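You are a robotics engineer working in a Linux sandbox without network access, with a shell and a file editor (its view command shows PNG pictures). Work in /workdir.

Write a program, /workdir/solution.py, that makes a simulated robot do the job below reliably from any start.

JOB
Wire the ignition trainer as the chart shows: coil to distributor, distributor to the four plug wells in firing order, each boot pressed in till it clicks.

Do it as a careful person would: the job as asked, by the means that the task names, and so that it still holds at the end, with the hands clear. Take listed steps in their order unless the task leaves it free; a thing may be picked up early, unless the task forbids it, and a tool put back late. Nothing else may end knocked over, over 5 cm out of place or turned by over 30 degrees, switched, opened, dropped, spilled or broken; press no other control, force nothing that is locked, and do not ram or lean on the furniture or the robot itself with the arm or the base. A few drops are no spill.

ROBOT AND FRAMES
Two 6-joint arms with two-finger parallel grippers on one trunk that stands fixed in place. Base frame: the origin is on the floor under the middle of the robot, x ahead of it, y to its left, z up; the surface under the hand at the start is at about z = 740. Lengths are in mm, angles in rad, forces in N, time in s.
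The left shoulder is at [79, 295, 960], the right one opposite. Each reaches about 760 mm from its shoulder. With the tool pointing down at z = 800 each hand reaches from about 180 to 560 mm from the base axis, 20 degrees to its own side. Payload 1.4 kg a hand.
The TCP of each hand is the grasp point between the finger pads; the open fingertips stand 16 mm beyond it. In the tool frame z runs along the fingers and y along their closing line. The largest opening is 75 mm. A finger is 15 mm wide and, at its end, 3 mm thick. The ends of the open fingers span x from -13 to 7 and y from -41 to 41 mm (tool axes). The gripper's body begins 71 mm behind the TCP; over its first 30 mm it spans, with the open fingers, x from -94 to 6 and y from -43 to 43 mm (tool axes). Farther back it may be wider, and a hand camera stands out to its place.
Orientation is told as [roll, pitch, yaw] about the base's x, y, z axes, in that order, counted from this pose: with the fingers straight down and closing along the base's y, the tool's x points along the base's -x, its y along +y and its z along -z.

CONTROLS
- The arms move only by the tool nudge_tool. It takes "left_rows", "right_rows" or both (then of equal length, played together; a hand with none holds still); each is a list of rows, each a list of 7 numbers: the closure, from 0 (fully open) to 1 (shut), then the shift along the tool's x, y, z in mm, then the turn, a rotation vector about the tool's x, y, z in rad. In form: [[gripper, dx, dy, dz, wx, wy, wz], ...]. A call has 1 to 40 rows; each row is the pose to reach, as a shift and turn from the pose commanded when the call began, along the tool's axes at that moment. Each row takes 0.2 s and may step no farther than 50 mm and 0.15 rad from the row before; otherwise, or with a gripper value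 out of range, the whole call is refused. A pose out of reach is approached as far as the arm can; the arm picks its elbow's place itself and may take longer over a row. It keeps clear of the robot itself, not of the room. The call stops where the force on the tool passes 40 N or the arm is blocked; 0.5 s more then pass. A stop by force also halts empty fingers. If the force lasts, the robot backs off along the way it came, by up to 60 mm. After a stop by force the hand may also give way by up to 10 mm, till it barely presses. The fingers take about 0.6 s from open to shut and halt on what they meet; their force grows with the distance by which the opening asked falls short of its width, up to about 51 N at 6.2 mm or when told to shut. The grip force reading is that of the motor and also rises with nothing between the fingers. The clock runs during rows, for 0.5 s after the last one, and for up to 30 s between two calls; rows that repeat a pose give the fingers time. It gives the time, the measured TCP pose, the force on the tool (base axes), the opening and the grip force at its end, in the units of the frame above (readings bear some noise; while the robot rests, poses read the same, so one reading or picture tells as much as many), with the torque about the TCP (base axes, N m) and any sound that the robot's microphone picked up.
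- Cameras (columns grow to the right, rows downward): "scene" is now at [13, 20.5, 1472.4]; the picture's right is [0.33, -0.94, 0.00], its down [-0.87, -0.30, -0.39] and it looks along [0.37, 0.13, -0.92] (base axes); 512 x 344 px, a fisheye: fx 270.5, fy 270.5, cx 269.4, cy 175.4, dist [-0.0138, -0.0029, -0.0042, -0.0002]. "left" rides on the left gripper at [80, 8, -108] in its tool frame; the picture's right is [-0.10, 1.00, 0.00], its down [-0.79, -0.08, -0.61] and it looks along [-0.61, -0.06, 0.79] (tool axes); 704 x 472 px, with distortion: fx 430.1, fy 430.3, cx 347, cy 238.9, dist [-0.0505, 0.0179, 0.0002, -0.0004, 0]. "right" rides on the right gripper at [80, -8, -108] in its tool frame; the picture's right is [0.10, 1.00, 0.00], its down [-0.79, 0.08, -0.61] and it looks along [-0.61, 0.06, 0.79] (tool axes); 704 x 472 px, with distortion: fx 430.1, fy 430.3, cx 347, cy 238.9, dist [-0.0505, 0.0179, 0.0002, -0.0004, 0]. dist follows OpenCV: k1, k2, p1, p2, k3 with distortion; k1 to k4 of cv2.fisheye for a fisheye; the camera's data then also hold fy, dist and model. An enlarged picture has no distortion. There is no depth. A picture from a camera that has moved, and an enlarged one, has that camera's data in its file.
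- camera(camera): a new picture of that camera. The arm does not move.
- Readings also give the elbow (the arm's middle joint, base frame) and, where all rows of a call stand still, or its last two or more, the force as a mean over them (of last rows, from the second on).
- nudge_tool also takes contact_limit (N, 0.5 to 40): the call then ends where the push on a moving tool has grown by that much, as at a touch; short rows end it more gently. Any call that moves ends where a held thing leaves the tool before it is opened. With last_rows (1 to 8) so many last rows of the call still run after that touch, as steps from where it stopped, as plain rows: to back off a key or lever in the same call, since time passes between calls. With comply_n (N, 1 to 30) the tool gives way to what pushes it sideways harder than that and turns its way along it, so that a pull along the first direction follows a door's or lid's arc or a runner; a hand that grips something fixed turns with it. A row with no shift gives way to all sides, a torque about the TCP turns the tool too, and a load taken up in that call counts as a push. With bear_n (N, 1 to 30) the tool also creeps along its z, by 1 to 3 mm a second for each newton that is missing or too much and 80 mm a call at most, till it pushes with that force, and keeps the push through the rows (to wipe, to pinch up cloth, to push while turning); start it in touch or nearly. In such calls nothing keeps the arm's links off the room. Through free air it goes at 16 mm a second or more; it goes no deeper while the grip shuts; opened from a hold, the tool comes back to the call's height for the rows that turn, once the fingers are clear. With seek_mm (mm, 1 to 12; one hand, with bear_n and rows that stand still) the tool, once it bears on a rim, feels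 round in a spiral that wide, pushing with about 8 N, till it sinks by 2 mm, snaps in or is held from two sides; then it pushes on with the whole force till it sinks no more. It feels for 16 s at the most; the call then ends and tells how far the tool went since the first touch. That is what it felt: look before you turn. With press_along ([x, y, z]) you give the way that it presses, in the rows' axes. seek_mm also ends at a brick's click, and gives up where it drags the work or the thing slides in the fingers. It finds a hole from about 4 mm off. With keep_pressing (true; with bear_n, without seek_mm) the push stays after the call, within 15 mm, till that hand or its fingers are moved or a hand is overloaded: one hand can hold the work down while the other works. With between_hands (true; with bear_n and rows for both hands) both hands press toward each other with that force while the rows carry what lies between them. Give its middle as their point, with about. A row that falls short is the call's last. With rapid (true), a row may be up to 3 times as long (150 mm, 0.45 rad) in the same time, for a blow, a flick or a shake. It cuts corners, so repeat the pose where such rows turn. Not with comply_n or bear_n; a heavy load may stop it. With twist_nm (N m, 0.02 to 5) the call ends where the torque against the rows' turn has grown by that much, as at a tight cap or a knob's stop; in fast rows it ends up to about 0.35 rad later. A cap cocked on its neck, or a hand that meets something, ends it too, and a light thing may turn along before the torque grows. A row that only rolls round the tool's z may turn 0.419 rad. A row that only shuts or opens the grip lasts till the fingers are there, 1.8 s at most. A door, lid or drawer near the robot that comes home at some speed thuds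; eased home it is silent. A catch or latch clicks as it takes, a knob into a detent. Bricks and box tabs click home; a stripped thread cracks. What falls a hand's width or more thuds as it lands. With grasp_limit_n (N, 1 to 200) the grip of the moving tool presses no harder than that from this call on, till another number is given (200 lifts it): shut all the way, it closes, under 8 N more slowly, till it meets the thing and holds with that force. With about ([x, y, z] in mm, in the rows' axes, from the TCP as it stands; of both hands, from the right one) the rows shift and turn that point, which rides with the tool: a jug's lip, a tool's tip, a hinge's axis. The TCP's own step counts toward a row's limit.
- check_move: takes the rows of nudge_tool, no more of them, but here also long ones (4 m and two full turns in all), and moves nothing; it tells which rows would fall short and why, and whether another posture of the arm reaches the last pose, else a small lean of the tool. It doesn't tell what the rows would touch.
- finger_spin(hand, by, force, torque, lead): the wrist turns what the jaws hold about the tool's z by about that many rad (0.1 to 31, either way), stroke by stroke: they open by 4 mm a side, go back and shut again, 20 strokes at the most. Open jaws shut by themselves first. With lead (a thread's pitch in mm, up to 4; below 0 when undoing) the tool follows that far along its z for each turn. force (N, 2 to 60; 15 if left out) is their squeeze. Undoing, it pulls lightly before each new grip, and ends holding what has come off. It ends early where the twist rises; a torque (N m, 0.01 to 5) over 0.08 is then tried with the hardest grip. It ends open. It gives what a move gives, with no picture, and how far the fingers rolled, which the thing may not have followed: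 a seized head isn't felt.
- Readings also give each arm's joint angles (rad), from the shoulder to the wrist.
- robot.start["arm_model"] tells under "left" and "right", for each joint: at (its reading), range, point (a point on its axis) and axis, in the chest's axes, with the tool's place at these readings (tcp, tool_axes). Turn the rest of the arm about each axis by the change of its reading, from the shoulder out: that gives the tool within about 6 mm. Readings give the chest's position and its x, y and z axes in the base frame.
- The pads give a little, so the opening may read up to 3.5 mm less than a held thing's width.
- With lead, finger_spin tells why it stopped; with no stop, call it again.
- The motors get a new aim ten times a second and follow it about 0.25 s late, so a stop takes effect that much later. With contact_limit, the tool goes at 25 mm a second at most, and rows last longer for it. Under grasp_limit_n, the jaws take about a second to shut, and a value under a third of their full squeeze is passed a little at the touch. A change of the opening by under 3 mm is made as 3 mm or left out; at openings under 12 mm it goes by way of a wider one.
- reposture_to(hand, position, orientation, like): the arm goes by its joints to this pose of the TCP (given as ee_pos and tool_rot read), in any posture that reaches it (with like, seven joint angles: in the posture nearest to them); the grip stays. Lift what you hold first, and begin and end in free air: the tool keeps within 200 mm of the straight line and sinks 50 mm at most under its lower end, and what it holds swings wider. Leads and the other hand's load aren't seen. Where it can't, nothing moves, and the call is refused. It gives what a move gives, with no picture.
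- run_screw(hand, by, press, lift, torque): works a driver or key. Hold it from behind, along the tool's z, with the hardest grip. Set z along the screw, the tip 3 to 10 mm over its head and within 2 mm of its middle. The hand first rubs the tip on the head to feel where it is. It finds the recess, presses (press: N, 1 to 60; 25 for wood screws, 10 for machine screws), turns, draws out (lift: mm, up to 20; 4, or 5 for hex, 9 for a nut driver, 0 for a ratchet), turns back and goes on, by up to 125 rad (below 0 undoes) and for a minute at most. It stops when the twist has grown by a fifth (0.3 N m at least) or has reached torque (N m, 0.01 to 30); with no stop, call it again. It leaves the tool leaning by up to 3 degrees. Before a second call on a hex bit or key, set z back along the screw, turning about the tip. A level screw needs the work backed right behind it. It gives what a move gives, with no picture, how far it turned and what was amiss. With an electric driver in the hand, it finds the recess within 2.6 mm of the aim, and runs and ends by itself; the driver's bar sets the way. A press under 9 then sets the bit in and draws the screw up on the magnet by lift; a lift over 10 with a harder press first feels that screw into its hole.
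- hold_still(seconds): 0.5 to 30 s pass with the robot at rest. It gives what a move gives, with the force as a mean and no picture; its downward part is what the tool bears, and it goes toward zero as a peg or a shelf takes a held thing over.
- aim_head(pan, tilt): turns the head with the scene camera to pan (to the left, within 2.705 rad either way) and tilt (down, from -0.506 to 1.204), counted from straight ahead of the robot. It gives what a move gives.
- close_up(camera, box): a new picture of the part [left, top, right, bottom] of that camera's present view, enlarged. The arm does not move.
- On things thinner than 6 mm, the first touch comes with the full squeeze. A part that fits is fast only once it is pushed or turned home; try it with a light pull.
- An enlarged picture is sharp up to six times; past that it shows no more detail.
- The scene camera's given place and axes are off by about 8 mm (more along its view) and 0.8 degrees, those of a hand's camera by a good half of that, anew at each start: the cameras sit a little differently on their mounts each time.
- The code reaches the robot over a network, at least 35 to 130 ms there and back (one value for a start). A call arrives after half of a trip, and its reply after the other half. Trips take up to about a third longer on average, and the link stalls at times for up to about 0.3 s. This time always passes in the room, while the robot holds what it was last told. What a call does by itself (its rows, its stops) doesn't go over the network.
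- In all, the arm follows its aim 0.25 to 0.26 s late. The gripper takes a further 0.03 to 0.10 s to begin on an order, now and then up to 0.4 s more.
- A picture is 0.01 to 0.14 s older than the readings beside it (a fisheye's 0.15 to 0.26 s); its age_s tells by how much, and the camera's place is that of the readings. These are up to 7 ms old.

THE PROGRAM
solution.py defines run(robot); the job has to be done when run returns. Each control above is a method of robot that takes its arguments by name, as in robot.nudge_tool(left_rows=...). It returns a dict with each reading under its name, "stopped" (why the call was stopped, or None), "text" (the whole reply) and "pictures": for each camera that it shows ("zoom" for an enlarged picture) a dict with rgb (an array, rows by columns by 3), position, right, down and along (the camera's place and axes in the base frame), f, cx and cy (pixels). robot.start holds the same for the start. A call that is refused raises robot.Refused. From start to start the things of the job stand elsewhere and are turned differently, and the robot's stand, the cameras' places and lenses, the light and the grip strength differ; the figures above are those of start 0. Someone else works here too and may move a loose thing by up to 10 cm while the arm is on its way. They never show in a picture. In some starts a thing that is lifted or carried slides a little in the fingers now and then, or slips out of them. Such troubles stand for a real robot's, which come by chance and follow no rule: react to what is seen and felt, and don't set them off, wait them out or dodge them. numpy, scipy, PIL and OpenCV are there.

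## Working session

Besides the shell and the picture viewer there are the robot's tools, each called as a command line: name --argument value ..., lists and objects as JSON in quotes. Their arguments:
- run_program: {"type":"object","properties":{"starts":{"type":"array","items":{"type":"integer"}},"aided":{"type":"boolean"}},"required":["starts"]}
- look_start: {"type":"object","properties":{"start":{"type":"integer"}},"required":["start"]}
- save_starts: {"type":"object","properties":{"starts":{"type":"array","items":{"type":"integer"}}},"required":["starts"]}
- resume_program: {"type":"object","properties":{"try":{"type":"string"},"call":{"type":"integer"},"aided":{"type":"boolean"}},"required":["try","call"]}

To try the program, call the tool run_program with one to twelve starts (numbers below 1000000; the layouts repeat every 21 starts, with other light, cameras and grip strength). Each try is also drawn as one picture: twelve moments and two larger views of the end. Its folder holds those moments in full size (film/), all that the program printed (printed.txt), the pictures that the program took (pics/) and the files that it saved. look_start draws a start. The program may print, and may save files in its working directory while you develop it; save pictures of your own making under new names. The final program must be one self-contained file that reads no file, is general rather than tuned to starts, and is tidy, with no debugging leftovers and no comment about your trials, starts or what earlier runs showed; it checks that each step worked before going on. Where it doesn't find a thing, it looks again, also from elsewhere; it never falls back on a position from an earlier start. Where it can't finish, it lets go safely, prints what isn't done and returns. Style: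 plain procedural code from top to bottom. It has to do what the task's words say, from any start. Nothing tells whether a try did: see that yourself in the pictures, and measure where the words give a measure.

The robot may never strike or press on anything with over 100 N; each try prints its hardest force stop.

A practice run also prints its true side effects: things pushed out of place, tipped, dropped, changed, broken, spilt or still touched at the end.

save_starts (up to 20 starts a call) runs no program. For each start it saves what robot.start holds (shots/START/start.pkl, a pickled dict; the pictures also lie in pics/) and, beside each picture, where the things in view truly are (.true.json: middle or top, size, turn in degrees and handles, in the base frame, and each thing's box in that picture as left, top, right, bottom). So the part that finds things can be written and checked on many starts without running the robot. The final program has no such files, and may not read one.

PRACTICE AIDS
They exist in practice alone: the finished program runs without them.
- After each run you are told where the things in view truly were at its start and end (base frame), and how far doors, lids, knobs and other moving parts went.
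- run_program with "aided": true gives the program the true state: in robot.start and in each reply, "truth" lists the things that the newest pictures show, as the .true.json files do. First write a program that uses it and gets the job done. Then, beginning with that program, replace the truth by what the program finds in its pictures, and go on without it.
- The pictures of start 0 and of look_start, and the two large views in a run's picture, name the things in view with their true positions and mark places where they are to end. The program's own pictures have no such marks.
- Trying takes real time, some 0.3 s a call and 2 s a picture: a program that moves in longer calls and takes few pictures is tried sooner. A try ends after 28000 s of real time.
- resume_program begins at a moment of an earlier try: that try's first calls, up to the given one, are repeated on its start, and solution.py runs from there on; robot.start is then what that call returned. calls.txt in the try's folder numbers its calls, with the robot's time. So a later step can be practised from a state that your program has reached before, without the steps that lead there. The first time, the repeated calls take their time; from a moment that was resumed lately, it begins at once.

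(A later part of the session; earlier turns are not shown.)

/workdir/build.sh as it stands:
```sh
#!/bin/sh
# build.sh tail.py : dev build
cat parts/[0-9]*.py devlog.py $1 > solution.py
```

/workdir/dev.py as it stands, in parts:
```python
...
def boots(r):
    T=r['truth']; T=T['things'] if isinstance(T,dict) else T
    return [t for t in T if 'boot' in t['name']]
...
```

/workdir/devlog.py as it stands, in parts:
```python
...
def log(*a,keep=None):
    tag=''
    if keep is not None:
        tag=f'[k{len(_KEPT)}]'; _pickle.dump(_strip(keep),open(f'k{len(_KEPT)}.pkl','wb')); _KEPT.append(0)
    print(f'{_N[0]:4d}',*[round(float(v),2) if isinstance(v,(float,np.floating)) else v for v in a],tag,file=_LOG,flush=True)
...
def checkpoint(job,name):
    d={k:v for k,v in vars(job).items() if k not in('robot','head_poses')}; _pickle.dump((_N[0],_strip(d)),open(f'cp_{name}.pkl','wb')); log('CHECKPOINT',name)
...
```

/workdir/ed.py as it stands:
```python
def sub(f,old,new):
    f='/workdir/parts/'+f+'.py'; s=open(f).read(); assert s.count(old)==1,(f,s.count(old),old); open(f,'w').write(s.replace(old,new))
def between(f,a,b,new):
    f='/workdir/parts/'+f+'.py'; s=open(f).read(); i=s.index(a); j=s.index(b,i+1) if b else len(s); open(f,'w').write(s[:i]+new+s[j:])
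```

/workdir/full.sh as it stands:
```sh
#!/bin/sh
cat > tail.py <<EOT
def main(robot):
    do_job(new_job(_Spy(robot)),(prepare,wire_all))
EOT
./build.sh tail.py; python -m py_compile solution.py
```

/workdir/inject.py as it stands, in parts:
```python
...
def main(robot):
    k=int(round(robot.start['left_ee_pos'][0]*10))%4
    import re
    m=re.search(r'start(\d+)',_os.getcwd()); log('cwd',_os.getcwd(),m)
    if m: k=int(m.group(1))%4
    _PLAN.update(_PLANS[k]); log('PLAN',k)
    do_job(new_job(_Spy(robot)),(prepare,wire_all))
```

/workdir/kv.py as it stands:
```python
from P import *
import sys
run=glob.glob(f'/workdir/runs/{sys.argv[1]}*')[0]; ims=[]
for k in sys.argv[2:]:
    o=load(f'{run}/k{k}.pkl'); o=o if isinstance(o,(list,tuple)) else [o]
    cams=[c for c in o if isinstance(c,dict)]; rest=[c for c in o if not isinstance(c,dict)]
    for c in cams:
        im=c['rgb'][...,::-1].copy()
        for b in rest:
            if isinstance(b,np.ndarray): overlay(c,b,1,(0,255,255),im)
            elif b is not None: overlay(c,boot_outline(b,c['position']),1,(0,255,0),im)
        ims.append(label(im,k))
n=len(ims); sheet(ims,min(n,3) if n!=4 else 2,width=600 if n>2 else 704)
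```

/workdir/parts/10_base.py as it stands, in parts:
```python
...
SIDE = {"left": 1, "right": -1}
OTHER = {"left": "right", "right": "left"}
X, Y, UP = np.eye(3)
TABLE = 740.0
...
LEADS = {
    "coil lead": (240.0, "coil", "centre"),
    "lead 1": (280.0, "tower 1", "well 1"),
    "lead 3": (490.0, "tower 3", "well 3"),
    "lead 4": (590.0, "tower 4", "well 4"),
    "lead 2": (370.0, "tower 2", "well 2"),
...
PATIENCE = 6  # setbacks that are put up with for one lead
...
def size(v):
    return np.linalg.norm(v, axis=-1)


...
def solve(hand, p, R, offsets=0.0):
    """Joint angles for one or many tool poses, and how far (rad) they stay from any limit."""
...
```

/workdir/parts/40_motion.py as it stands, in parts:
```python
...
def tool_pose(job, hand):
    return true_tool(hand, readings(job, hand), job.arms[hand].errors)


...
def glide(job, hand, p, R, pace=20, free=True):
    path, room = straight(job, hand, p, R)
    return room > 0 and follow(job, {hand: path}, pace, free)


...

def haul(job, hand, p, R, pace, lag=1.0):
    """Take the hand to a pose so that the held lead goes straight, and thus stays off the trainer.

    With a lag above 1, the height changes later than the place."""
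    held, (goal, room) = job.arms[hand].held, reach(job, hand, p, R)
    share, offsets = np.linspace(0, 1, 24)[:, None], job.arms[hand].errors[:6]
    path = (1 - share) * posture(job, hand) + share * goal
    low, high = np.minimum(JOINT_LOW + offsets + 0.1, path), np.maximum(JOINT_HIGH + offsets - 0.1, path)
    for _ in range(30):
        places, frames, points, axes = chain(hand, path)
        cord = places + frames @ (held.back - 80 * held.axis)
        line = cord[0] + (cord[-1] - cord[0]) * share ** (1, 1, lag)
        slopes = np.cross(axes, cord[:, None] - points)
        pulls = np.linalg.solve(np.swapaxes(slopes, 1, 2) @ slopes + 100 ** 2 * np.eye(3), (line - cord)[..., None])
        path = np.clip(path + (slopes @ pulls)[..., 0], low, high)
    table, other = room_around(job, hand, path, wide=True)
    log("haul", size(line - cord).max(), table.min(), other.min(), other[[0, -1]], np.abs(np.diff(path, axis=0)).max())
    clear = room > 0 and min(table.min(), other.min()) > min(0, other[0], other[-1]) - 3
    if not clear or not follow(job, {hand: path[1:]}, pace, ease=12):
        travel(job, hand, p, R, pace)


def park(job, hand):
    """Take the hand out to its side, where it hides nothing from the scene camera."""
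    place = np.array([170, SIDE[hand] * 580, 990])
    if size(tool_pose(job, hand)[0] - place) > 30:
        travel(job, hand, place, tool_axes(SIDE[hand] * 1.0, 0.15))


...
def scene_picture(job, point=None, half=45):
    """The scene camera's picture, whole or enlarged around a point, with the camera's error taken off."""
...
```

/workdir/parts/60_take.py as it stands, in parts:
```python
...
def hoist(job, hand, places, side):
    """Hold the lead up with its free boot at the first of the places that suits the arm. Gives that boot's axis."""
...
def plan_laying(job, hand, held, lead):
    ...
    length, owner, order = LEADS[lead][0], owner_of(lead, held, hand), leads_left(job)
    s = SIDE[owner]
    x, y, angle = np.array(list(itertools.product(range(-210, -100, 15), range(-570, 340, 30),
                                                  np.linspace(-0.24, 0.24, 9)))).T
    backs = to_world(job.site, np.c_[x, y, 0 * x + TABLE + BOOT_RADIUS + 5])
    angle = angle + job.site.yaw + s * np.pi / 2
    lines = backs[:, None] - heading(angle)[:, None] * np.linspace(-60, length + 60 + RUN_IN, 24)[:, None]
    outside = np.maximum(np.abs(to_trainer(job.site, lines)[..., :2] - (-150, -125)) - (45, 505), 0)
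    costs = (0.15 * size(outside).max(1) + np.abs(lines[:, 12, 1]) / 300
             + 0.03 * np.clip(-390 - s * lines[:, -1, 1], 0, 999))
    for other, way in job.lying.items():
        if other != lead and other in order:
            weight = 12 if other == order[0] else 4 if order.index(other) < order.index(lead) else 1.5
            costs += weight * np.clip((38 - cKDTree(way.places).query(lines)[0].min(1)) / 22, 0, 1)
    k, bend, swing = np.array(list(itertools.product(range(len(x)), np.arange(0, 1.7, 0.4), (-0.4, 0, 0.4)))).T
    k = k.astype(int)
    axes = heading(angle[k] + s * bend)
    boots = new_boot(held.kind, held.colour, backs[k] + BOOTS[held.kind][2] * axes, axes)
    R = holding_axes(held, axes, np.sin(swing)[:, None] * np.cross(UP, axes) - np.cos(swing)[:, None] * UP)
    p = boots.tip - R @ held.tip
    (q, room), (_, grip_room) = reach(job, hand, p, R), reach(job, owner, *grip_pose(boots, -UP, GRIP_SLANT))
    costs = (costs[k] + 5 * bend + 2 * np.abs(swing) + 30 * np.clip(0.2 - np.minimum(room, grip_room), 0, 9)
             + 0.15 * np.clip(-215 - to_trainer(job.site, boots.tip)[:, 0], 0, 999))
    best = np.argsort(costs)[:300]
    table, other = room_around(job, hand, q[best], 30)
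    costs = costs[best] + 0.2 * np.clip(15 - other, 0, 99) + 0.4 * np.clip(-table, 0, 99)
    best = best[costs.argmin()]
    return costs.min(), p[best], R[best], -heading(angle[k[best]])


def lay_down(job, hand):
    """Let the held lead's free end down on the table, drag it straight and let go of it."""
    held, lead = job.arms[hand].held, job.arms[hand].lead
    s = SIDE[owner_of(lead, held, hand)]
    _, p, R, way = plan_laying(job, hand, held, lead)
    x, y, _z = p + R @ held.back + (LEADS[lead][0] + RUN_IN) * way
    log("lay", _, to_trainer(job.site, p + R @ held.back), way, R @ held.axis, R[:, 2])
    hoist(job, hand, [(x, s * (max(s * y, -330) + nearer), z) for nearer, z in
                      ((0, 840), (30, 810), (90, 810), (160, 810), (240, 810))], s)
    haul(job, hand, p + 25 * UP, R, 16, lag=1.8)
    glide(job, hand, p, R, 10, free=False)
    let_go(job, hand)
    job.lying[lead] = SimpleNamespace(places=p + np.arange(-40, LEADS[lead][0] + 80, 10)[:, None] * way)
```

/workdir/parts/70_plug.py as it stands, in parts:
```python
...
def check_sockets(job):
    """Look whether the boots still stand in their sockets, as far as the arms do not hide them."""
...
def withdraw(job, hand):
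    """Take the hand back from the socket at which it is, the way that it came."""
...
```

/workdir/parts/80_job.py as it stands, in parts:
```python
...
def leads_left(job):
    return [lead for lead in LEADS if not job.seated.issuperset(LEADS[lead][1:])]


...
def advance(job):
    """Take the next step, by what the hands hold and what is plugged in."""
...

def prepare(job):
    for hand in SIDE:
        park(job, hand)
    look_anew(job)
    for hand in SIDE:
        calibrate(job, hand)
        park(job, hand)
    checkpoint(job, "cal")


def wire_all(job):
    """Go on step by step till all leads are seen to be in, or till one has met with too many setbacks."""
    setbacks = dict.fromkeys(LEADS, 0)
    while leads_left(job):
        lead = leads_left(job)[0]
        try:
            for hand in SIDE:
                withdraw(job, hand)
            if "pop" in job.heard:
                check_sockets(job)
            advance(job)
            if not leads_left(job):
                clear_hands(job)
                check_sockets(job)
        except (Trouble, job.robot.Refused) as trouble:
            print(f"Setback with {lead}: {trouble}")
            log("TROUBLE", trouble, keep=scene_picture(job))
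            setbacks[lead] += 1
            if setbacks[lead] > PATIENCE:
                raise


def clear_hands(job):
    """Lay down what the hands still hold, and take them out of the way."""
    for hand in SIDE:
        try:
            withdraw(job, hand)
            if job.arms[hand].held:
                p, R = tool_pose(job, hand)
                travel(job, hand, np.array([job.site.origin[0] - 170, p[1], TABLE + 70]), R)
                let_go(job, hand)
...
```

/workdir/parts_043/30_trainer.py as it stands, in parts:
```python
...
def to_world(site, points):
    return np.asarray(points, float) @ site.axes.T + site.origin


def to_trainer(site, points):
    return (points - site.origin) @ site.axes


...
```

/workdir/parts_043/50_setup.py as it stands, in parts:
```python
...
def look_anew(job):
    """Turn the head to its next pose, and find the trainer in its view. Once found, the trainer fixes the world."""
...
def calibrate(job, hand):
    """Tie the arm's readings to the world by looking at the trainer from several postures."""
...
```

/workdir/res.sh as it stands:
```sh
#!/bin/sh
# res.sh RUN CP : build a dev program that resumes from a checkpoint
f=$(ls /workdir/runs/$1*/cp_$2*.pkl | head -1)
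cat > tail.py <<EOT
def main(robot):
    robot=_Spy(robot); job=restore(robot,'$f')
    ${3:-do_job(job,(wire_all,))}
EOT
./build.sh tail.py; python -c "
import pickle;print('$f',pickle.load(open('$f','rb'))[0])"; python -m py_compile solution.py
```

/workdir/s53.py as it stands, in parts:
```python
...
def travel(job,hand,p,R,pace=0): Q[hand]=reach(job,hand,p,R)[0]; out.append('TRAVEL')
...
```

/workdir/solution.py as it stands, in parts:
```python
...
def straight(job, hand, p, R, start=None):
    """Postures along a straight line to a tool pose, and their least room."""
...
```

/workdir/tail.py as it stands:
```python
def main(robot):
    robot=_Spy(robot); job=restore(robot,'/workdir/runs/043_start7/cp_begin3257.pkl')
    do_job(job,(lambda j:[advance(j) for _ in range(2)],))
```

```bash
cd /workdir && python - <<'E'
from ed import *
sub('40_motion','held.back - 80 * held.axis','held.back - 110 * held.axis')
sub('60_take','''             + 0.15 * np.clip(-215 - to_trainer(job.site, boots.tip)[:, 0], 0, 999))''','''             + 30 * (room < 0.06) + 0.15 * np.clip(-215 - to_trainer(job.site, boots.tip)[:, 0], 0, 999))''')
between('80_job','def prepare(',None,'''def prepare(job):
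    """Find the trainer, and calibrate the arms on it."""
    for hand in SIDE:
        park(job, hand)
    look_anew(job)
    for hand in SIDE:
        if not job.arms[hand].calibration:
            calibrate(job, hand)
            park(job, hand)
    checkpoint(job, "cal")


def next_step(job):
    """Prepare, or else go on with the wiring; after the last boot, look at them all."""
    if not all(arm.calibration for arm in job.arms.values()):
        prepare(job)
    for hand in SIDE:
        withdraw(job, hand)
    if "pop" in job.heard:
        check_sockets(job)
    advance(job)
    if not leads_left(job):
        clear_hands(job)
        check_sockets(job)


def attempt(job, step, *arguments):
    """Take a step and tell whether it has worked. A fit to a picture that degenerates raises a ValueError."""
    try:
        step(job, *arguments)
    except (Trouble, ValueError, job.robot.Refused) as trouble:
        print(f"Setback: {trouble}.")
        log("TROUBLE", trouble, keep=scene_picture(job))
        if isinstance(trouble, ValueError): log(__import__("traceback").format_exc()[-900:])
        return False
    return True


def put_down(job, hand):
    """Bring what the hand holds to the table, unless the other hand holds it too."""
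    arm, other = job.arms[hand], job.arms[OTHER[hand]]
    withdraw(job, hand)
    if job.seated.intersection(LEADS[arm.lead][1:]):
        p, R = tool_pose(job, hand)
        travel(job, hand, np.array([job.site.origin[0] - 170, p[1], TABLE + 70]), R)
    elif not (other.held and other.lead == arm.lead):
        lay_down(job, hand)


def clear_hands(job):
    """Empty the hands, the lower one first, and take them out of the way."""
    for hand in sorted(SIDE, key=lambda hand: tool_pose(job, hand)[0][2]):
        for step in (put_down, let_go):
            if job.arms[hand].held:
                attempt(job, step, hand)
        if job.arms[hand].socket:
            attempt(job, withdraw, hand)
        attempt(job, park, hand)


def do_job(job):
    setbacks = dict.fromkeys(LEADS, 0)
    while leads_left(job) and max(setbacks.values()) <= PATIENCE:
        lead = leads_left(job)[0]
        setbacks[lead] += not attempt(job, next_step)
    clear_hands(job)
    if job.site: log("END", job.reply["time"], job.heard, keep=[scene_picture(job, to_world(job.site, (0, y, 840))) for y in (30, -160, -350)])
    print(f"Not done: {', '.join(leads_left(job))}." if leads_left(job) else "All five leads are plugged in.")
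''')
E
sed -i 's/do_job(new_job(_Spy(robot)),(prepare,wire_all))/do_job(new_job(_Spy(robot)))/' full.sh inject.py; sed -i 's/do_job(job,(wire_all,))/do_job(job)/' res.sh
python s53.py | cut -c1-200 | tail -12;  ./res.sh 043_start7 begin3257 'next_step(job); next_step(job); log(keep=scene_picture(job)); clear_hands(job); survey(job)'
```

```text
445 20 lead 4 left short ['0|50,21|0.11 el-70 pitch-0.8..-0.0 ax0.4', '0|415,44|0.15 el-46 pitch-0.4..-0.3 ax0.7', '0|30,24|0.20 el-4 pitch-0.4..0.0 ax0.6']
445 20 lead 4 right long ['0|50,9|0.16 el-76 pitch-0.5..-0.1 ax0.3', '0|407,56|0.17 el-50 pitch-0.4..-0.0 ax0.8', '0|30,21|0.22 el-20 pitch-0.4..0.1 ax0.5']
445 20 lead 4 right short ['0|50,17|0.12 el47 pitch-0.4..0.0 ax0.2', '0|16,20|0.10 el56 pitch-0.4..0.0 ax0.2']
445 20 lead 4 left long ['0|50,1|0.13 el44 pitch-0.4..0.0 ax0.3', '0|16,-14|0.12', 'TRAVEL']
545 275 lead 2 left short ['0|50,74|0.06 el54 pitch-0.6..-0.0 ax0.2', '0|341,96|0.10 el35 pitch-0.5..-0.3 ax0.3', '0|30,20|0.08 el125 pitch-0.4..0.0 ax0.2']
545 275 lead 2 right long ['0|50,63|0.10 el55 pitch-0.7..0.0 ax0.3', '0|336,91|0.11 el22 pitch-0.5..-0.3 ax0.3', '0|30,44|0.08 el112 pitch-0.4..0.0 ax0.2']
545 275 lead 2 right short ['0|50,74|0.04 el110 pitch-0.4..-0.0 ax0.1', '0|16,66|0.06 el108 pitch-0.4..0.0 ax0.2']
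545 275 lead 2 left long ['0|50,42|0.06 el94 pitch-0.4..-0.0 ax0.1', '0|30,36|0.08 el100 pitch-0.4..-0.0 ax0.5']
545 275 lead 4 left short ['0|50,74|0.11 el-23 pitch-0.5..-0.0 ax0.2', '0|430,90|0.10 el-3 pitch-0.4..-0.3 ax0.4', '0|30,54|0.17 el17 pitch-0.4..0.1 ax0.4']
545 275 lead 4 right long ['0|50,74|0.10 el-10 pitch-0.7..-0.0 ax0.3', '0|419,92|0.11 el-15 pitch-0.4..-0.1 ax0.5', '0|30,60|0.17 el24 pitch-0.4..0.1 ax0.4']
545 275 lead 4 right short ['0|50,74|0.11 el63 pitch-0.4..-0.0 ax0.2', '0|16,53|0.11 el75 pitch-0.4..0.0 ax1.0']
545 275 lead 4 left long ['0|50,74|0.09 el12 pitch-0.4..0.0 ax0.1', '0|30,25|0.13 el57 pitch-0.4..-0.0 ax0.4']
/workdir/runs/043_start7/cp_begin3257.pkl 257
```

resume_program --try "043_start7" --call 257

```text
start 7: the program ran to its end; ended at 594 s after 48 calls; force stops 0; side effects: none; picture: runs/045_start7/film.png
truly, at the start (base frame, mm): blue coil lead middle [377.0, 31.0, 745.0]; short boot middle [376.0, 179.0, 749.0], turned 1.0 degrees; short boot middle [378.0, -116.0, 749.0], turned 180.0 degrees; shortest red lead middle [407.0, -361.0, 745.0]; short boot middle [389.0, -194.0, 749.0], turned 10.0 degrees; long boot middle [425.0, -538.0, 749.0], turned -174.0 degrees; short red lead middle [356.0, -83.0, 747.0]; short boot middle [347.0, 128.0, 749.0], turned -3.0 degrees; long boot middle [414.0, -296.0, 754.0], turned -26.0 degrees; long red lead middle [301.0, -122.0, 747.0]; short boot middle [310.0, 149.0, 749.0], turned 176.0 degrees; long boot middle [332.0, -401.0, 749.0], turned 12.0 degrees; longest red lead middle [292.0, -161.0, 746.0]; short boot middle [274.0, 160.0, 749.0], turned -179.0 degrees; long boot middle [342.0, -489.0, 749.0], turned 14.0 degrees
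truly, at the end (base frame, mm): blue coil lead middle [498.0, 78.0, 935.0]; short boot middle [495.0, 127.0, 851.0], turned -32.0 degrees; short boot middle [495.0, 23.0, 857.0], turned -162.0 degrees; shortest red lead middle [486.0, -56.0, 924.0]; short boot middle [470.0, -2.0, 843.0], turned -41.0 degrees; long boot middle [495.0, -103.0, 812.0], turned -143.0 degrees; short red lead middle [363.0, 43.0, 745.0]; short boot middle [382.0, 255.0, 749.0], turned -8.0 degrees; long boot middle [356.0, -180.0, 749.0], turned 176.0 degrees; long red lead middle [271.0, 52.0, 744.0]; short boot middle [323.0, 316.0, 749.0], turned -95.0 degrees; long boot middle [308.0, -215.0, 749.0], turned -152.0 degrees; longest red lead middle [228.0, -59.0, 742.0]; short boot middle [258.0, 251.0, 749.0], turned 157.0 degrees; long boot middle [312.0, -374.0, 749.0], turned 20.0 degrees; thermostat carton middle [325.0, 535.0, 754.0], turned -84.0 degrees
```

```bash
cd /workdir && grep -v option runs/045_start7/log.txt | cut -c1-200 | tail -16; python kv.py 045_start7 3 4
```

```text
 278 opening 10.3 56.9 
 279 STEP lead 3 ['left', 'right'] 504.2 
 279 hoist 0.51 [ 331.62  562.63 1298.72] [-0.   -0.03 -1.  ] [ 0.88  0.29 -0.38] 0.32 
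 279 haul 0.0 46.19 58.16 [ 79.37 171.25] 0.1 
 281 hoist 1.09 [ 302.28 -560.14 1389.78] [ 0.  0. -1.] [ 0.99 -0.1  -0.06] 0.23 
 281 haul 0.0 49.25 84.14 [ 84.14 223.27] 0.13 
 283 lay 0.03 [-195. -360.  754.] [-0.  1. -0.] [ 0. -1.  0.] [ 0. -0. -1.] 
 283 hoist 0.84 [ 341.8   163.09 1347.18] [-0.  0. -1.] [0.97 0.16 0.2 ] 0.44 
 283 haul 0.0 425.34 52.28 [223.81  52.28] 0.21 
 285 haul 0.0 30.0 53.17 [53.17 92.8 ] 0.16 
 291 [k3]
 292 lay 1.39 [-180.  270.  754.] [ 0. -1. -0.] [-0.  1.  0.] [-0.    0.48 -0.88] 
 292 hoist 1.25 [ 384.06  -90.77 1223.48] [-0.01 -0.03 -1.  ] [ 1.    0.08 -0.03] 0.25 
 292 haul 0.0 411.4 52.88 [171.6   52.88] 0.13 
 294 haul 0.0 30.0 52.82 [52.82 64.57] 0.14 
 305 survey ['l0.8:21.0', 'l0.9:31.0', 'l0.9:40.3', 's0.9:21.0', 's0.8:40.3', 's0.9:31.0', 'l0.4:40.1', 'l0.3:40.1'] {} [k4]
```

View /workdir/v/m.png

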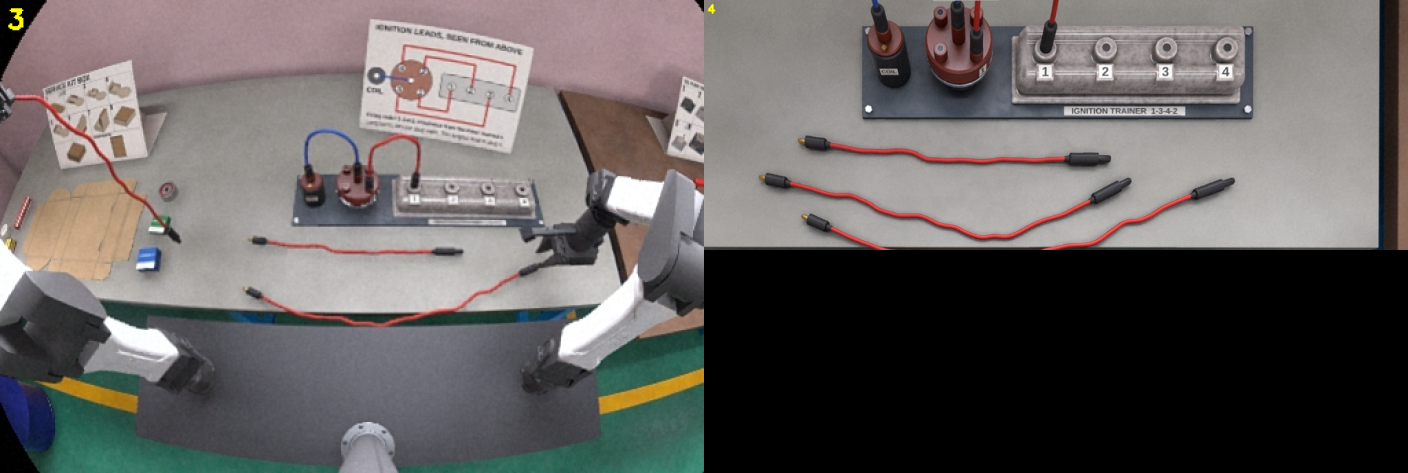

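```bash
cd /workdir && python - <<'E'
from ed import *
between('40_motion','''        cord = places + frames''','''        path = np.clip(path''','''        cord, axis = places + frames @ (held.back - 110 * held.axis), frames @ held.axis
        # A boot that sets out and arrives along the table is kept from swinging across it.
        lever = 200 * max(axis[0] @ axis[-1], 0)
        marks = np.c_[cord, lever * axis[:, 0]]
        slopes = np.dstack([np.cross(axes, cord[:, None] - points), lever * np.cross(axes, axis[:, None])[..., 0]])
        miss = marks[0] + (marks[-1] - marks[0]) * share ** (1, 1, lag, 1) - marks
        pulls = np.linalg.solve(np.swapaxes(slopes, 1, 2) @ slopes + 100 ** 2 * np.eye(4), miss[..., None])
''')
sub('40_motion','size(line - cord).max()','size(miss).max()')
sub('60_take','''    costs = (0.15 * size(outside).max(1) + np.abs(lines[:, 12, 1]) / 300
''','''    costs = (0.15 * size(outside).max(1) + np.abs(lines[:, 12, 1]) / 300 + np.abs(x + 150) * length / 25000
''')
E
python s53.py | cut -c1-200
```

```text
445 20 lead 2 left short ['0|50,27|0.16 el-34 pitch-0.8..-0.0 ax0.1', '0|341,62|0.15 el-62 pitch-0.7..-0.4 ax0.2', '0|30,31|0.10 el86 pitch-0.4..-0.0 ax0.2']
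445 20 lead 2 right long ['0|50,27|0.13 el-54 pitch-0.6..-0.0 ax0.1', '0|334,66|0.17 el-61 pitch-0.7..-0.4 ax0.2', '0|30,27|0.10 el82 pitch-0.4..-0.0 ax0.2']
445 20 lead 2 right short ['0|50,27|0.05 el61 pitch-0.4..-0.0 ax0.1', '0|30,50|0.08 el63 pitch-0.4..0.0 ax0.1']
445 20 lead 2 left long ['0|50,24|0.06 el72 pitch-0.4..-0.0 ax0.2', '0|30,20|0.08 el72 pitch-0.4..0.0 ax0.2']
445 20 lead 4 left short ['0|50,27|0.13 el-79 pitch-0.7..-0.0 ax0.1', '0|413,69|0.21 el-46 pitch-0.4..0.1 ax0.4', '0|30,41|0.39 el5 pitch-0.4..0.0 ax0.4']
445 20 lead 4 right long ['4|50,23|0.16 el-81 pitch-0.6..-0.0 ax0.1', '0|412,83|0.25 el-50 pitch-0.4..-0.1 ax0.4', '0|30,37|0.37 el-28 pitch-0.4..-0.0 ax0.4']
445 20 lead 4 right short ['0|50,27|0.13 el50 pitch-0.4..0.1 ax0.1', '0|16,20|0.10 el57 pitch-0.4..0.2 ax0.1']
445 20 lead 4 left long ['0|50,6|0.15 el44 pitch-0.4..0.1 ax0.1', '0|16,-14|0.12', 'TRAVEL']
545 275 lead 2 left short ['0|50,70|0.07 el55 pitch-0.5..-0.0 ax0.1', '0|341,100|0.10 el31 pitch-0.5..-0.4 ax0.2', '0|30,37|0.08 el117 pitch-0.4..0.0 ax0.2']
545 275 lead 2 right long ['0|50,64|0.11 el56 pitch-0.7..0.0 ax0.1', '0|337,92|0.11 el27 pitch-0.5..-0.4 ax0.2', '0|30,51|0.08 el112 pitch-0.4..-0.0 ax0.2']
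545 275 lead 2 right short ['0|50,72|0.04 el119 pitch-0.4..-0.0 ax0.1', '0|16,46|0.06 el118 pitch-0.4..0.0 ax0.4']
545 275 lead 2 left long ['4|50,43|0.07 el102 pitch-0.4..-0.0 ax0.1', '0|30,25|0.08 el107 pitch-0.4..-0.0 ax0.4']
545 275 lead 4 left short ['0|50,74|0.10 el-14 pitch-0.5..-0.0 ax0.1', '0|420,103|0.10 el1 pitch-0.4..-0.2 ax0.4', '0|30,37|0.16 el34 pitch-0.4..0.1 ax0.4']
545 275 lead 4 right long ['0|50,74|0.10 el-11 pitch-0.7..-0.0 ax0.1', '0|434,134|0.11 el9 pitch-0.4..-0.2 ax0.2', '0|30,60|0.16 el44 pitch-0.4..0.0 ax0.2']
545 275 lead 4 right short ['0|50,72|0.11 el69 pitch-0.4..-0.0 ax0.1', '2|16,53|0.11 el76 pitch-0.4..0.0 ax1.0']
545 275 lead 4 left long ['4|50,64|0.09 el18 pitch-0.4..0.1 ax0.1', '0|30,25|0.13 el57 pitch-0.4..0.0 ax0.4']
```

```bash
cd /workdir && ./res.sh 043_start7 begin3257 'next_step(job); next_step(job); log(keep=scene_picture(job)); clear_hands(job); survey(job)'
```

```text
/workdir/runs/043_start7/cp_begin3257.pkl 257
```

resume_program --try "043_start7" --call 257

```text
start 7: the program ran to its end; ended at 594 s after 48 calls; force stops 0; side effects: none; picture: runs/046_start7/film.png
truly, at the start (base frame, mm): blue coil lead middle [377.0, 31.0, 745.0]; short boot middle [376.0, 179.0, 749.0], turned 1.0 degrees; short boot middle [378.0, -116.0, 749.0], turned 180.0 degrees; shortest red lead middle [407.0, -361.0, 745.0]; short boot middle [389.0, -194.0, 749.0], turned 10.0 degrees; long boot middle [425.0, -538.0, 749.0], turned -174.0 degrees; short red lead middle [356.0, -83.0, 747.0]; short boot middle [347.0, 128.0, 749.0], turned -3.0 degrees; long boot middle [414.0, -296.0, 754.0], turned -26.0 degrees; long red lead middle [301.0, -122.0, 747.0]; short boot middle [310.0, 149.0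, 749.0], turned 176.0 degrees; long boot middle [332.0, -401.0, 749.0], turned 12.0 degrees; longest red lead middle [292.0, -161.0, 746.0]; short boot middle [274.0, 160.0, 749.0], turned -179.0 degrees; long boot middle [342.0, -489.0, 749.0], turned 14.0 degrees
truly, at the end (base frame, mm): blue coil lead middle [498.0, 78.0, 935.0]; short boot middle [495.0, 127.0, 851.0], turned -32.0 degrees; short boot middle [495.0, 23.0, 857.0], turned -162.0 degrees; shortest red lead middle [486.0, -56.0, 924.0]; short boot middle [470.0, -2.0, 843.0], turned -41.0 degrees; long boot middle [495.0, -103.0, 812.0], turned -143.0 degrees; short red lead middle [363.0, 43.0, 745.0]; short boot middle [381.0, 255.0, 749.0], turned -7.0 degrees; long boot middle [355.0, -180.0, 749.0], turned 179.0 degrees; long red lead middle [314.0, 66.0, 747.0]; short boot middle [366.0, 324.0, 749.0], turned -31.0 degrees; long boot middle [394.0, -182.0, 751.0], turned -55.0 degrees; longest red lead middle [247.0, -50.0, 741.0]; short boot middle [222.0, 266.0, 750.0], turned 152.0 degrees; long boot middle [326.0, -371.0, 749.0], turned 8.0 degrees; thermostat carton middle [325.0, 535.0, 754.0], turned -84.0 degrees
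```

```bash
cd /workdir && grep -v option runs/046_start7/log.txt | cut -c1-200 | tail -12; python kv.py 046_start7 3 4
```

```text
 281 hoist 1.07 [ 303.04 -559.91 1389.88] [ 0.  0. -1.] [ 0.99 -0.1  -0.06] 0.23 
 281 haul 0.0 48.14 83.97 [ 83.97 223.06] 0.13 
 283 lay 0.74 [-180. -360.  754.] [-0.  1. -0.] [ 0. -1.  0.] [ 0. -0. -1.] 
 283 hoist 0.84 [ 357.41  163.51 1347.47] [-0.  0. -1.] [0.97 0.16 0.2 ] 0.41 
 283 haul 0.03 410.23 62.64 [226.22  62.64] 0.29 
 285 haul 0.14 30.0 63.06 [63.06 83.48] 0.28 
 291 [k3]
 292 lay 1.81 [-135.  270.  754.] [ 0. -1. -0.] [-0.  1.  0.] [-0.    0.48 -0.88] 
 292 hoist 1.28 [ 429.54  -91.6  1221.77] [-0.01 -0.03 -1.  ] [0.99 0.14 0.08] 0.27 
 292 haul 0.0 396.52 71.84 [172.42  71.84] 0.16 
 294 haul 0.0 30.0 33.31 [72.33 33.31] 0.16 
 305 survey ['l0.9:40.5', 'l0.7:21.0', 'l0.8:31.0', 'l0.6:40.3', 's0.9:21.0', 's0.9:31.0'] {} [k4]
```

View /workdir/v/m.png

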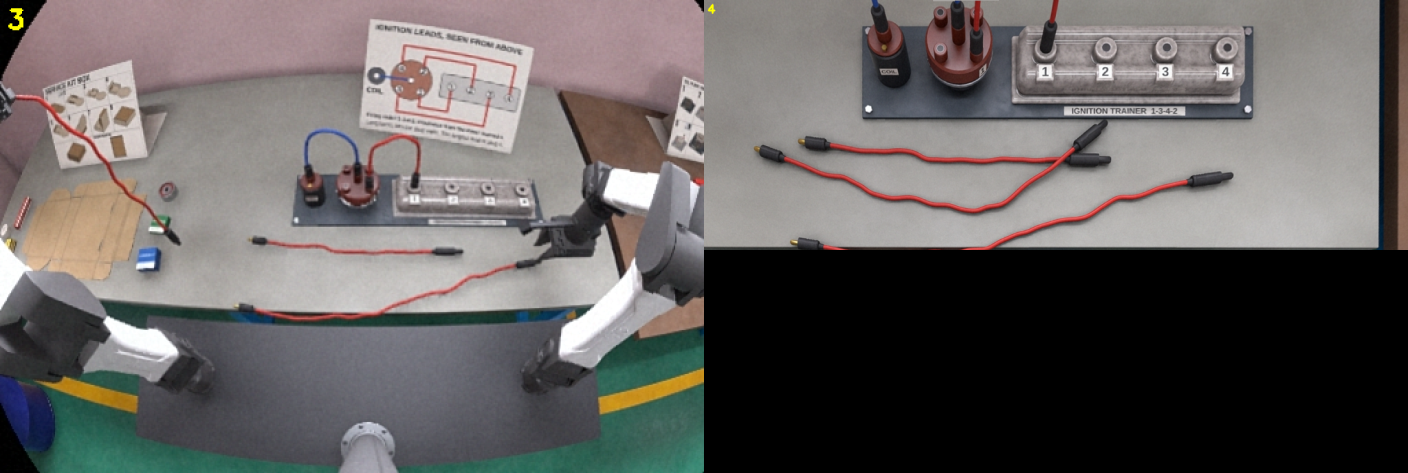

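```bash
cd /workdir && python - <<'E'
from ed import *
sub('40_motion','def haul(job, hand, p, R, pace, lag=1.0):','def haul(job, hand, p, R, pace):')
sub('40_motion','''and thus stays off the trainer.

    With a lag above 1, the height changes later than the place."""''','''and thus stays off the trainer."""''')
sub('40_motion','share ** (1, 1, lag, 1)','share')
between('60_take','''    hoist(job, hand, [(x, s * (max''','''    glide(job, hand, p, R, 10, free=False)
    let_go''','''    hoist(job, hand, [(x, s * (max(s * y, -330) + nearer), 820) for nearer in (0, 30, 90, 160, 240)], s)
    at, axes = tool_pose(job, hand)
    haul(job, hand, at - 50 * UP, axes, 16)
    haul(job, hand, p + 25 * UP, R, 16)
''')
E
./res.sh 043_start7 begin3257 'next_step(job); next_step(job); log(keep=scene_picture(job)); clear_hands(job); survey(job)'
```

```text
/workdir/runs/043_start7/cp_begin3257.pkl 257
```

resume_program --try "043_start7" --call 257

```text
start 7: the program ran to its end; ended at 601 s after 50 calls; force stops 0; side effects: none; picture: runs/047_start7/film.png
truly, at the start (base frame, mm): blue coil lead middle [377.0, 31.0, 745.0]; short boot middle [376.0, 179.0, 749.0], turned 1.0 degrees; short boot middle [378.0, -116.0, 749.0], turned 180.0 degrees; shortest red lead middle [407.0, -361.0, 745.0]; short boot middle [389.0, -194.0, 749.0], turned 10.0 degrees; long boot middle [425.0, -538.0, 749.0], turned -174.0 degrees; short red lead middle [356.0, -83.0, 747.0]; short boot middle [347.0, 128.0, 749.0], turned -3.0 degrees; long boot middle [414.0, -296.0, 754.0], turned -26.0 degrees; long red lead middle [301.0, -122.0, 747.0]; short boot middle [310.0, 149.0, 749.0], turned 176.0 degrees; long boot middle [332.0, -401.0, 749.0],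 turned 12.0 degrees; longest red lead middle [292.0, -161.0, 746.0]; short boot middle [274.0, 160.0, 749.0], turned -179.0 degrees; long boot middle [342.0, -489.0, 749.0], turned 14.0 degrees
truly, at the end (base frame, mm): blue coil lead middle [498.0, 78.0, 935.0]; short boot middle [495.0, 127.0, 851.0], turned -32.0 degrees; short boot middle [495.0, 23.0, 857.0], turned -162.0 degrees; shortest red lead middle [486.0, -56.0, 924.0]; short boot middle [470.0, -2.0, 843.0], turned -41.0 degrees; long boot middle [495.0, -103.0, 812.0], turned -143.0 degrees; short red lead middle [363.0, 43.0, 745.0]; short boot middle [382.0, 255.0, 749.0], turned -8.0 degrees; long boot middle [357.0, -180.0, 749.0], turned 1.0 degrees; long red lead middle [351.0, 38.0, 746.0]; short boot middle [361.0, 311.0, 749.0], turned -2.0 degrees; long boot middle [342.0, -245.0, 749.0], turned 180.0 degrees; longest red lead middle [319.0, -37.0, 744.0]; short boot middle [321.0, 286.0, 749.0], turned 129.0 degrees; long boot middle [319.0, -369.0, 749.0], turned -180.0 degrees; thermostat carton middle [325.0, 535.0, 754.0], turned -84.0 degrees
```

```bash
cd /workdir && grep -v option runs/047_start7/log.txt | cut -c1-200 | tail -12; python kv.py 047_start7 3 4
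```

```text
 283 lay 0.74 [-180. -360.  754.] [-0.  1. -0.] [ 0. -1.  0.] [ 0. -0. -1.] 
 283 hoist 0.84 [ 357.34  162.35 1326.84] [-0.  0. -1.] [0.96 0.17 0.2 ] 0.41 
 283 haul 0.02 405.45 62.99 [224.91  62.99] 0.29 
 285 haul 0.0 413.43 63.85 [63.91 63.89] 0.01 
 286 haul 0.04 30.0 63.99 [63.99 83.86] 0.26 
 292 [k3]
 293 lay 1.81 [-135.  270.  754.] [ 0. -1. -0.] [-0.  1. -0.] [-0.    0.48 -0.88] 
 293 hoist 1.38 [ 429.24  -91.87 1231.89] [-0.01 -0.03 -1.  ] [0.99 0.14 0.08] 0.23 
 293 haul 0.0 395.35 71.67 [171.15  71.67] 0.16 
 295 haul 0.0 376.51 72.45 [72.47 72.46] 0.01 
 296 haul 0.0 30.0 33.4 [71.21 33.4 ] 0.15 
 307 survey ['l0.9:41.0', 'l0.8:21.0', 'l0.7:31.0', 's0.8:31.0', 's0.8:21.0', 's0.8:41.0'] {} [k4]
```

View /workdir/v/m.png

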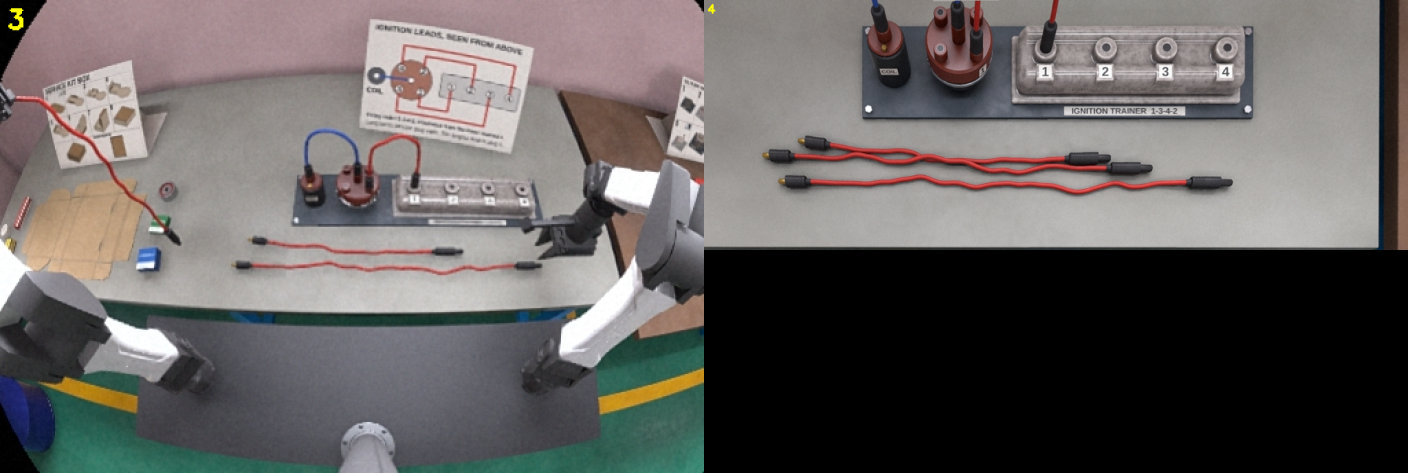

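```bash
cd /workdir
./build.sh inject.py; python -m py_compile solution.py
```

```text
(no output)
```

run_program --starts '[14,15,16,81]'

```text
start 14: the program ran to its end; ended at 2160 s after 1010 calls; force stops 0; side effects: none; picture: runs/048_start14/film.png
truly, at the start (base frame, mm): blue coil lead middle [442.0, 176.0, 745.0]; short boot middle [462.0, 322.0, 749.0], turned -7.0 degrees; short boot middle [422.0, 30.0, 749.0], turned 172.0 degrees; shortest red lead middle [405.0, -302.0, 747.0]; short boot middle [416.0, -135.0, 749.0], turned -5.0 degrees; long boot middle [385.0, -480.0, 749.0], turned 176.0 degrees; short red lead middle [360.0, -109.0, 750.0]; short boot middle [388.0, 99.0, 749.0], turned -2.0 degrees; long boot middle [274.0, -311.0, 749.0], turned 152.0 degrees; long red lead middle [365.0, 35.0, 744.0]; short boot middle [372.0, 308.0, 749.0], turned 0.0 degrees; long boot middle [358.0, -248.0, 749.0], turned 178.0 degrees; longest red lead middle [321.0, -118.0, 744.0]; short boot middle [300.0, 203.0, 749.0], turned 173.0 degrees; long boot middle [343.0, -451.0, 749.0], turned 4.0 degrees
truly, at the end (base frame, mm): blue coil lead middle [554.0, 131.0, 934.0]; short boot middle [546.0, 73.0, 857.0], turned 28.0 degrees; short boot middle [545.0, 178.0, 851.0], turned 179.0 degrees; shortest red lead middle [536.0, -7.0, 922.0]; short boot middle [520.0, 48.0, 843.0], turned 79.0 degrees; long boot middle [545.0, -53.0, 812.0], turned 95.0 degrees; short red lead middle [377.0, -74.0, 747.0]; short boot middle [240.0, 68.0, 737.0], turned 43.0 degrees; long boot middle [382.0, -246.0, 749.0], turned 156.0 degrees; long red lead middle [538.0, -68.0, 954.0]; short boot middle [520.0, 97.0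, 843.0], turned 66.0 degrees; long boot middle [545.0, -229.0, 812.0], turned -157.0 degrees; longest red lead middle [539.0, -109.0, 964.0]; long boot middle [545.0, -316.0, 812.0], turned 99.0 degrees; thermostat carton middle [375.0, 585.0, 754.0], turned -84.0 degrees; brown kit box left front ear middle [345.0, 749.0, 741.0], turned to -0.0 degrees (shut 90.0, open 0.0)
truly, parts that move: brown kit box inner wall turns from 90 (shut) to 0 (open) degrees: -0 at the start, -0 to -0 on the way, -0 at the end; brown kit box front wall turns from 90 (shut) to 0 (open) degrees: -0 at the start, -0 to -0 on the way, -0 at the end; brown kit box left front ear turns from 90 (shut) to 0 (open) degrees: -0 at the start, -0 to -0 on the way, -0 at the end
inject coil lead left
Setback: a boot has slipped out of the left hand.
inject lead 1 right
Setback: a boot has slipped out of the right hand.
inject lead 3 hoist
Setback: a boot has slipped out of the left hand.
inject lead 4 second
Setback: a boot has slipped out of the left hand.
inject lead 2 second
Setback: a boot has slipped out of the right hand.
Setback: no boot hangs where the free end of lead 2 should.
Setback: no boot hangs where the free end of lead 2 should.
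Setback: no boot hangs where the free end of lead 2 should.
Setback: no boot hangs where the free end of lead 2 should.
Setback: no boot hangs where the free end of lead 2 should.
Setback: no boot hangs where the free end of lead 2 should.
Not done: lead 2.

start 15: the program ran to its end; ended at 1338 s after 742 calls; force stops 0; side effects: none; picture: runs/048_start15/film.png
truly, at the start (base frame, mm): blue coil lead middle [382.0, 250.0, 745.0]; short boot middle [370.0, 397.0, 749.0], turned 6.0 degrees; short boot middle [394.0, 103.0, 749.0], turned -176.0 degrees; shortest red lead middle [373.0, -185.0, 745.0]; short boot middle [385.0, -18.0, 749.0], turned -1.0 degrees; long boot middle [362.0, -363.0, 749.0], turned 176.0 degrees; short red lead middle [352.0, 106.0, 745.0]; short boot middle [354.0, 318.0, 749.0], turned -3.0 degrees; long boot middle [364.0, -116.0, 749.0], turned -175.0 degrees; long red lead middle [329.0, 1.0, 744.0]; short boot middle [321.0, 274.0, 749.0], turned 2.0 degrees; long boot middle [340.0, -281.0, 749.0], turned -179.0 degrees; longest red lead middle [276.0, -29.0, 744.0]; short boot middle [268.0, 293.0, 749.0], turned 102.0 degrees; long boot middle [284.0, -362.0, 749.0], turned 1.0 degrees
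truly, at the end (base frame, mm): blue coil lead middle [506.0, 228.0, 934.0]; short boot middle [496.0, 173.0, 857.0], turned 27.0 degrees; short boot middle [495.0, 278.0, 851.0], turned 127.0 degrees; shortest red lead middle [494.0, 103.0, 923.0]; short boot middle [470.0, 149.0, 843.0], turned -2.0 degrees; long boot middle [496.0, 47.0, 812.0], turned -117.0 degrees; short red lead middle [502.0, 51.0, 938.0]; short boot middle [520.0, 148.0, 843.0], turned 69.0 degrees; long boot middle [495.0, -41.0, 812.0], turned 80.0 degrees; long red lead middle [487.0, 33.0, 954.0]; short boot middle [470.0, 198.0, 843.0], turned -28.0 degrees; long boot middle [495.0, -128.0, 812.0], turned 145.0 degrees; longest red lead middle [495.0, -8.0, 964.0]; short boot middle [519.0, 198.0, 843.0], turned 164.0 degrees; long boot middle [495.0, -217.0, 812.0], turned 103.0 degrees; thermostat carton middle [325.0, 685.0, 754.0], turned -84.0 degrees
truly, parts that move: brown kit box inner wall turns from 90 (shut) to 0 (open) degrees: -0 at the start, -0 to -0 on the way, -0 at the end; brown kit box left front ear turns from 90 (shut) to 0 (open) degrees: -0 at the start, -0 to -0 on the way, -0 at the end
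inject coil lead right
Setback: a boot has slipped out of the right hand.
inject lead 1 left
Setback: a boot has slipped out of the left hand.
inject lead 3 right
Setback: a boot has slipped out of the right hand.
inject lead 4 left
Setback: a boot has slipped out of the left hand.
inject lead 2 right
Setback: a boot has slipped out of the right hand.
Setback: the left hand holds its boot badly.
All five leads are plugged in.

start 16: the program ran to its end; ended at 1016 s after 550 calls; force stops 0; side effects: none; picture: runs/048_start16/film.png
truly, at the start (base frame, mm): blue coil lead middle [322.0, 243.0, 745.0]; short boot middle [312.0, 391.0, 749.0], turned 4.0 degrees; short boot middle [332.0, 96.0, 749.0], turned -176.0 degrees; shortest red lead middle [323.0, -194.0, 745.0]; short boot middle [330.0, -27.0, 749.0], turned -1.0 degrees; long boot middle [318.0, -372.0, 749.0], turned 178.0 degrees; short red lead middle [306.0, -2.0, 745.0]; short boot middle [308.0, 210.0, 749.0], turned 7.0 degrees; long boot middle [304.0, -226.0, 749.0], turned 4.0 degrees; long red lead middle [250.0, -95.0, 744.0]; short boot middle [246.0, 177.0, 749.0], turned 3.0 degrees; long boot middle [254.0, -378.0, 749.0], turned -179.0 degrees; longest red lead middle [204.0, -35.0, 744.0]; short boot middle [199.0, 288.0, 749.0], turned 101.0 degrees; long boot middle [208.0, -368.0, 749.0], turned 1.0 degrees
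truly, at the end (base frame, mm): blue coil lead middle [444.0, 175.0, 935.0]; short boot middle [445.0, 123.0, 857.0], turned 120.0 degrees; short boot middle [445.0, 227.0, 851.0], turned 92.0 degrees; shortest red lead middle [438.0, 46.0, 924.0]; short boot middle [420.0, 98.0, 843.0], turned 7.0 degrees; long boot middle [445.0, -3.0, 812.0], turned -126.0 degrees; short red lead middle [311.0, -6.0, 745.0]; short boot middle [309.0, 207.0, 749.0], turned 156.0 degrees; long boot middle [301.0, -228.0, 749.0], turned -2.0 degrees; long red lead middle [434.0, -18.0, 952.0]; short boot middle [420.0, 148.0, 843.0], turned 144.0 degrees; long boot middle [445.0, -179.0, 812.0], turned 122.0 degrees; longest red lead middle [204.0, -35.0, 744.0]; short boot middle [199.0, 288.0, 749.0], turned 45.0 degrees; long boot middle [208.0, -368.0, 749.0], turned 1.0 degrees; thermostat carton middle [275.0, 635.0, 754.0], turned -84.0 degrees
truly, parts that move: brown kit box left front ear turns from 90 (shut) to 0 (open) degrees: -0 at the start, -0 to -0 on the way, -0 at the end
inject coil lead hoist
Setback: a boot has slipped out of the left hand.
Setback: the right hand has missed a boot.
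inject lead 1 second
Setback: a boot has slipped out of the left hand.
inject lead 3 left
Setback: a boot has slipped out of the left hand.
Setback: the right arm was stopped on its way.
The left arm stays as it is: it found no way there; nothing moved
Setback: the left hand has missed a boot.
Setback: the right arm was stopped on its way.
The left arm stays as it is: it found no way there; nothing moved
The left arm stays as it is: it found no way there; nothing moved
Setback: the left hand has missed a boot.
Setback: the right arm was stopped on its way.
Setback: the left hand has missed a boot.
Setback: the right arm was stopped on its way.
Not done: lead 4, lead 2.

start 81: the program ran to its end; ended at 295 s after 168 calls; force stops 1, the hardest at 43 N; side effects: ig coil lead is still touched; picture: runs/048_start81/film.png
truly, at the start (base frame, mm): blue coil lead middle [447.0, 285.0, 745.0]; short boot middle [454.0, 432.0, 749.0], turned -2.0 degrees; short boot middle [440.0, 137.0, 749.0], turned 177.0 degrees; shortest red lead middle [408.0, -165.0, 745.0]; short boot middle [418.0, 2.0, 749.0], turned -1.0 degrees; long boot middle [395.0, -342.0, 749.0], turned 174.0 degrees; short red lead middle [387.0, -7.0, 745.0]; short boot middle [388.0, 206.0, 749.0], turned 172.0 degrees; long boot middle [377.0, -230.0, 749.0], turned -3.0 degrees; long red lead middle [351.0, 26.0, 744.0]; short boot middle [345.0, 299.0, 749.0], turned 4.0 degrees; long boot middle [357.0, -257.0, 749.0], turned -179.0 degrees; longest red lead middle [309.0, 58.0, 744.0]; short boot middle [314.0, 380.0, 749.0], turned 139.0 degrees; long boot middle [303.0, -275.0, 749.0], turned -1.0 degrees
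truly, at the end (base frame, mm): blue coil lead middle [208.0, 616.0, 909.0]; short boot middle [155.0, 546.0, 1008.0], turned 129.0 degrees; short boot middle [220.0, 642.0, 768.0], turned -64.0 degrees; shortest red lead middle [408.0, -165.0, 745.0]; short boot middle [418.0, 2.0, 749.0], turned -1.0 degrees; long boot middle [395.0, -342.0, 749.0], turned 174.0 degrees; short red lead middle [387.0, -7.0, 745.0]; short boot middle [388.0, 206.0, 749.0], turned 16.0 degrees; long boot middle [377.0, -230.0, 749.0], turned -3.0 degrees; long red lead middle [351.0, 26.0, 744.0]; short boot middle [345.0, 299.0, 749.0], turned 4.0 degrees; long boot middle [357.0, -257.0, 749.0], turned -179.0 degrees; longest red lead middle [309.0, 58.0, 744.0]; short boot middle [314.0, 380.0, 749.0], turned 139.0 degrees; long boot middle [303.0, -275.0, 749.0], turned -1.0 degrees; thermostat carton middle [375.0, 685.0, 754.0], turned -84.0 degrees
inject coil lead second
Setback: a boot has slipped out of the left hand.
Setback: the left arm was stopped on its way.
Setback: the right hand has missed a boot.
Setback: the right hand has missed a boot.
Setback: the right hand has missed a boot.
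Setback: the right hand has missed a boot.
Setback: the right hand has missed a boot.
Not done: coil lead, lead 1, lead 3, lead 4, lead 2.
```

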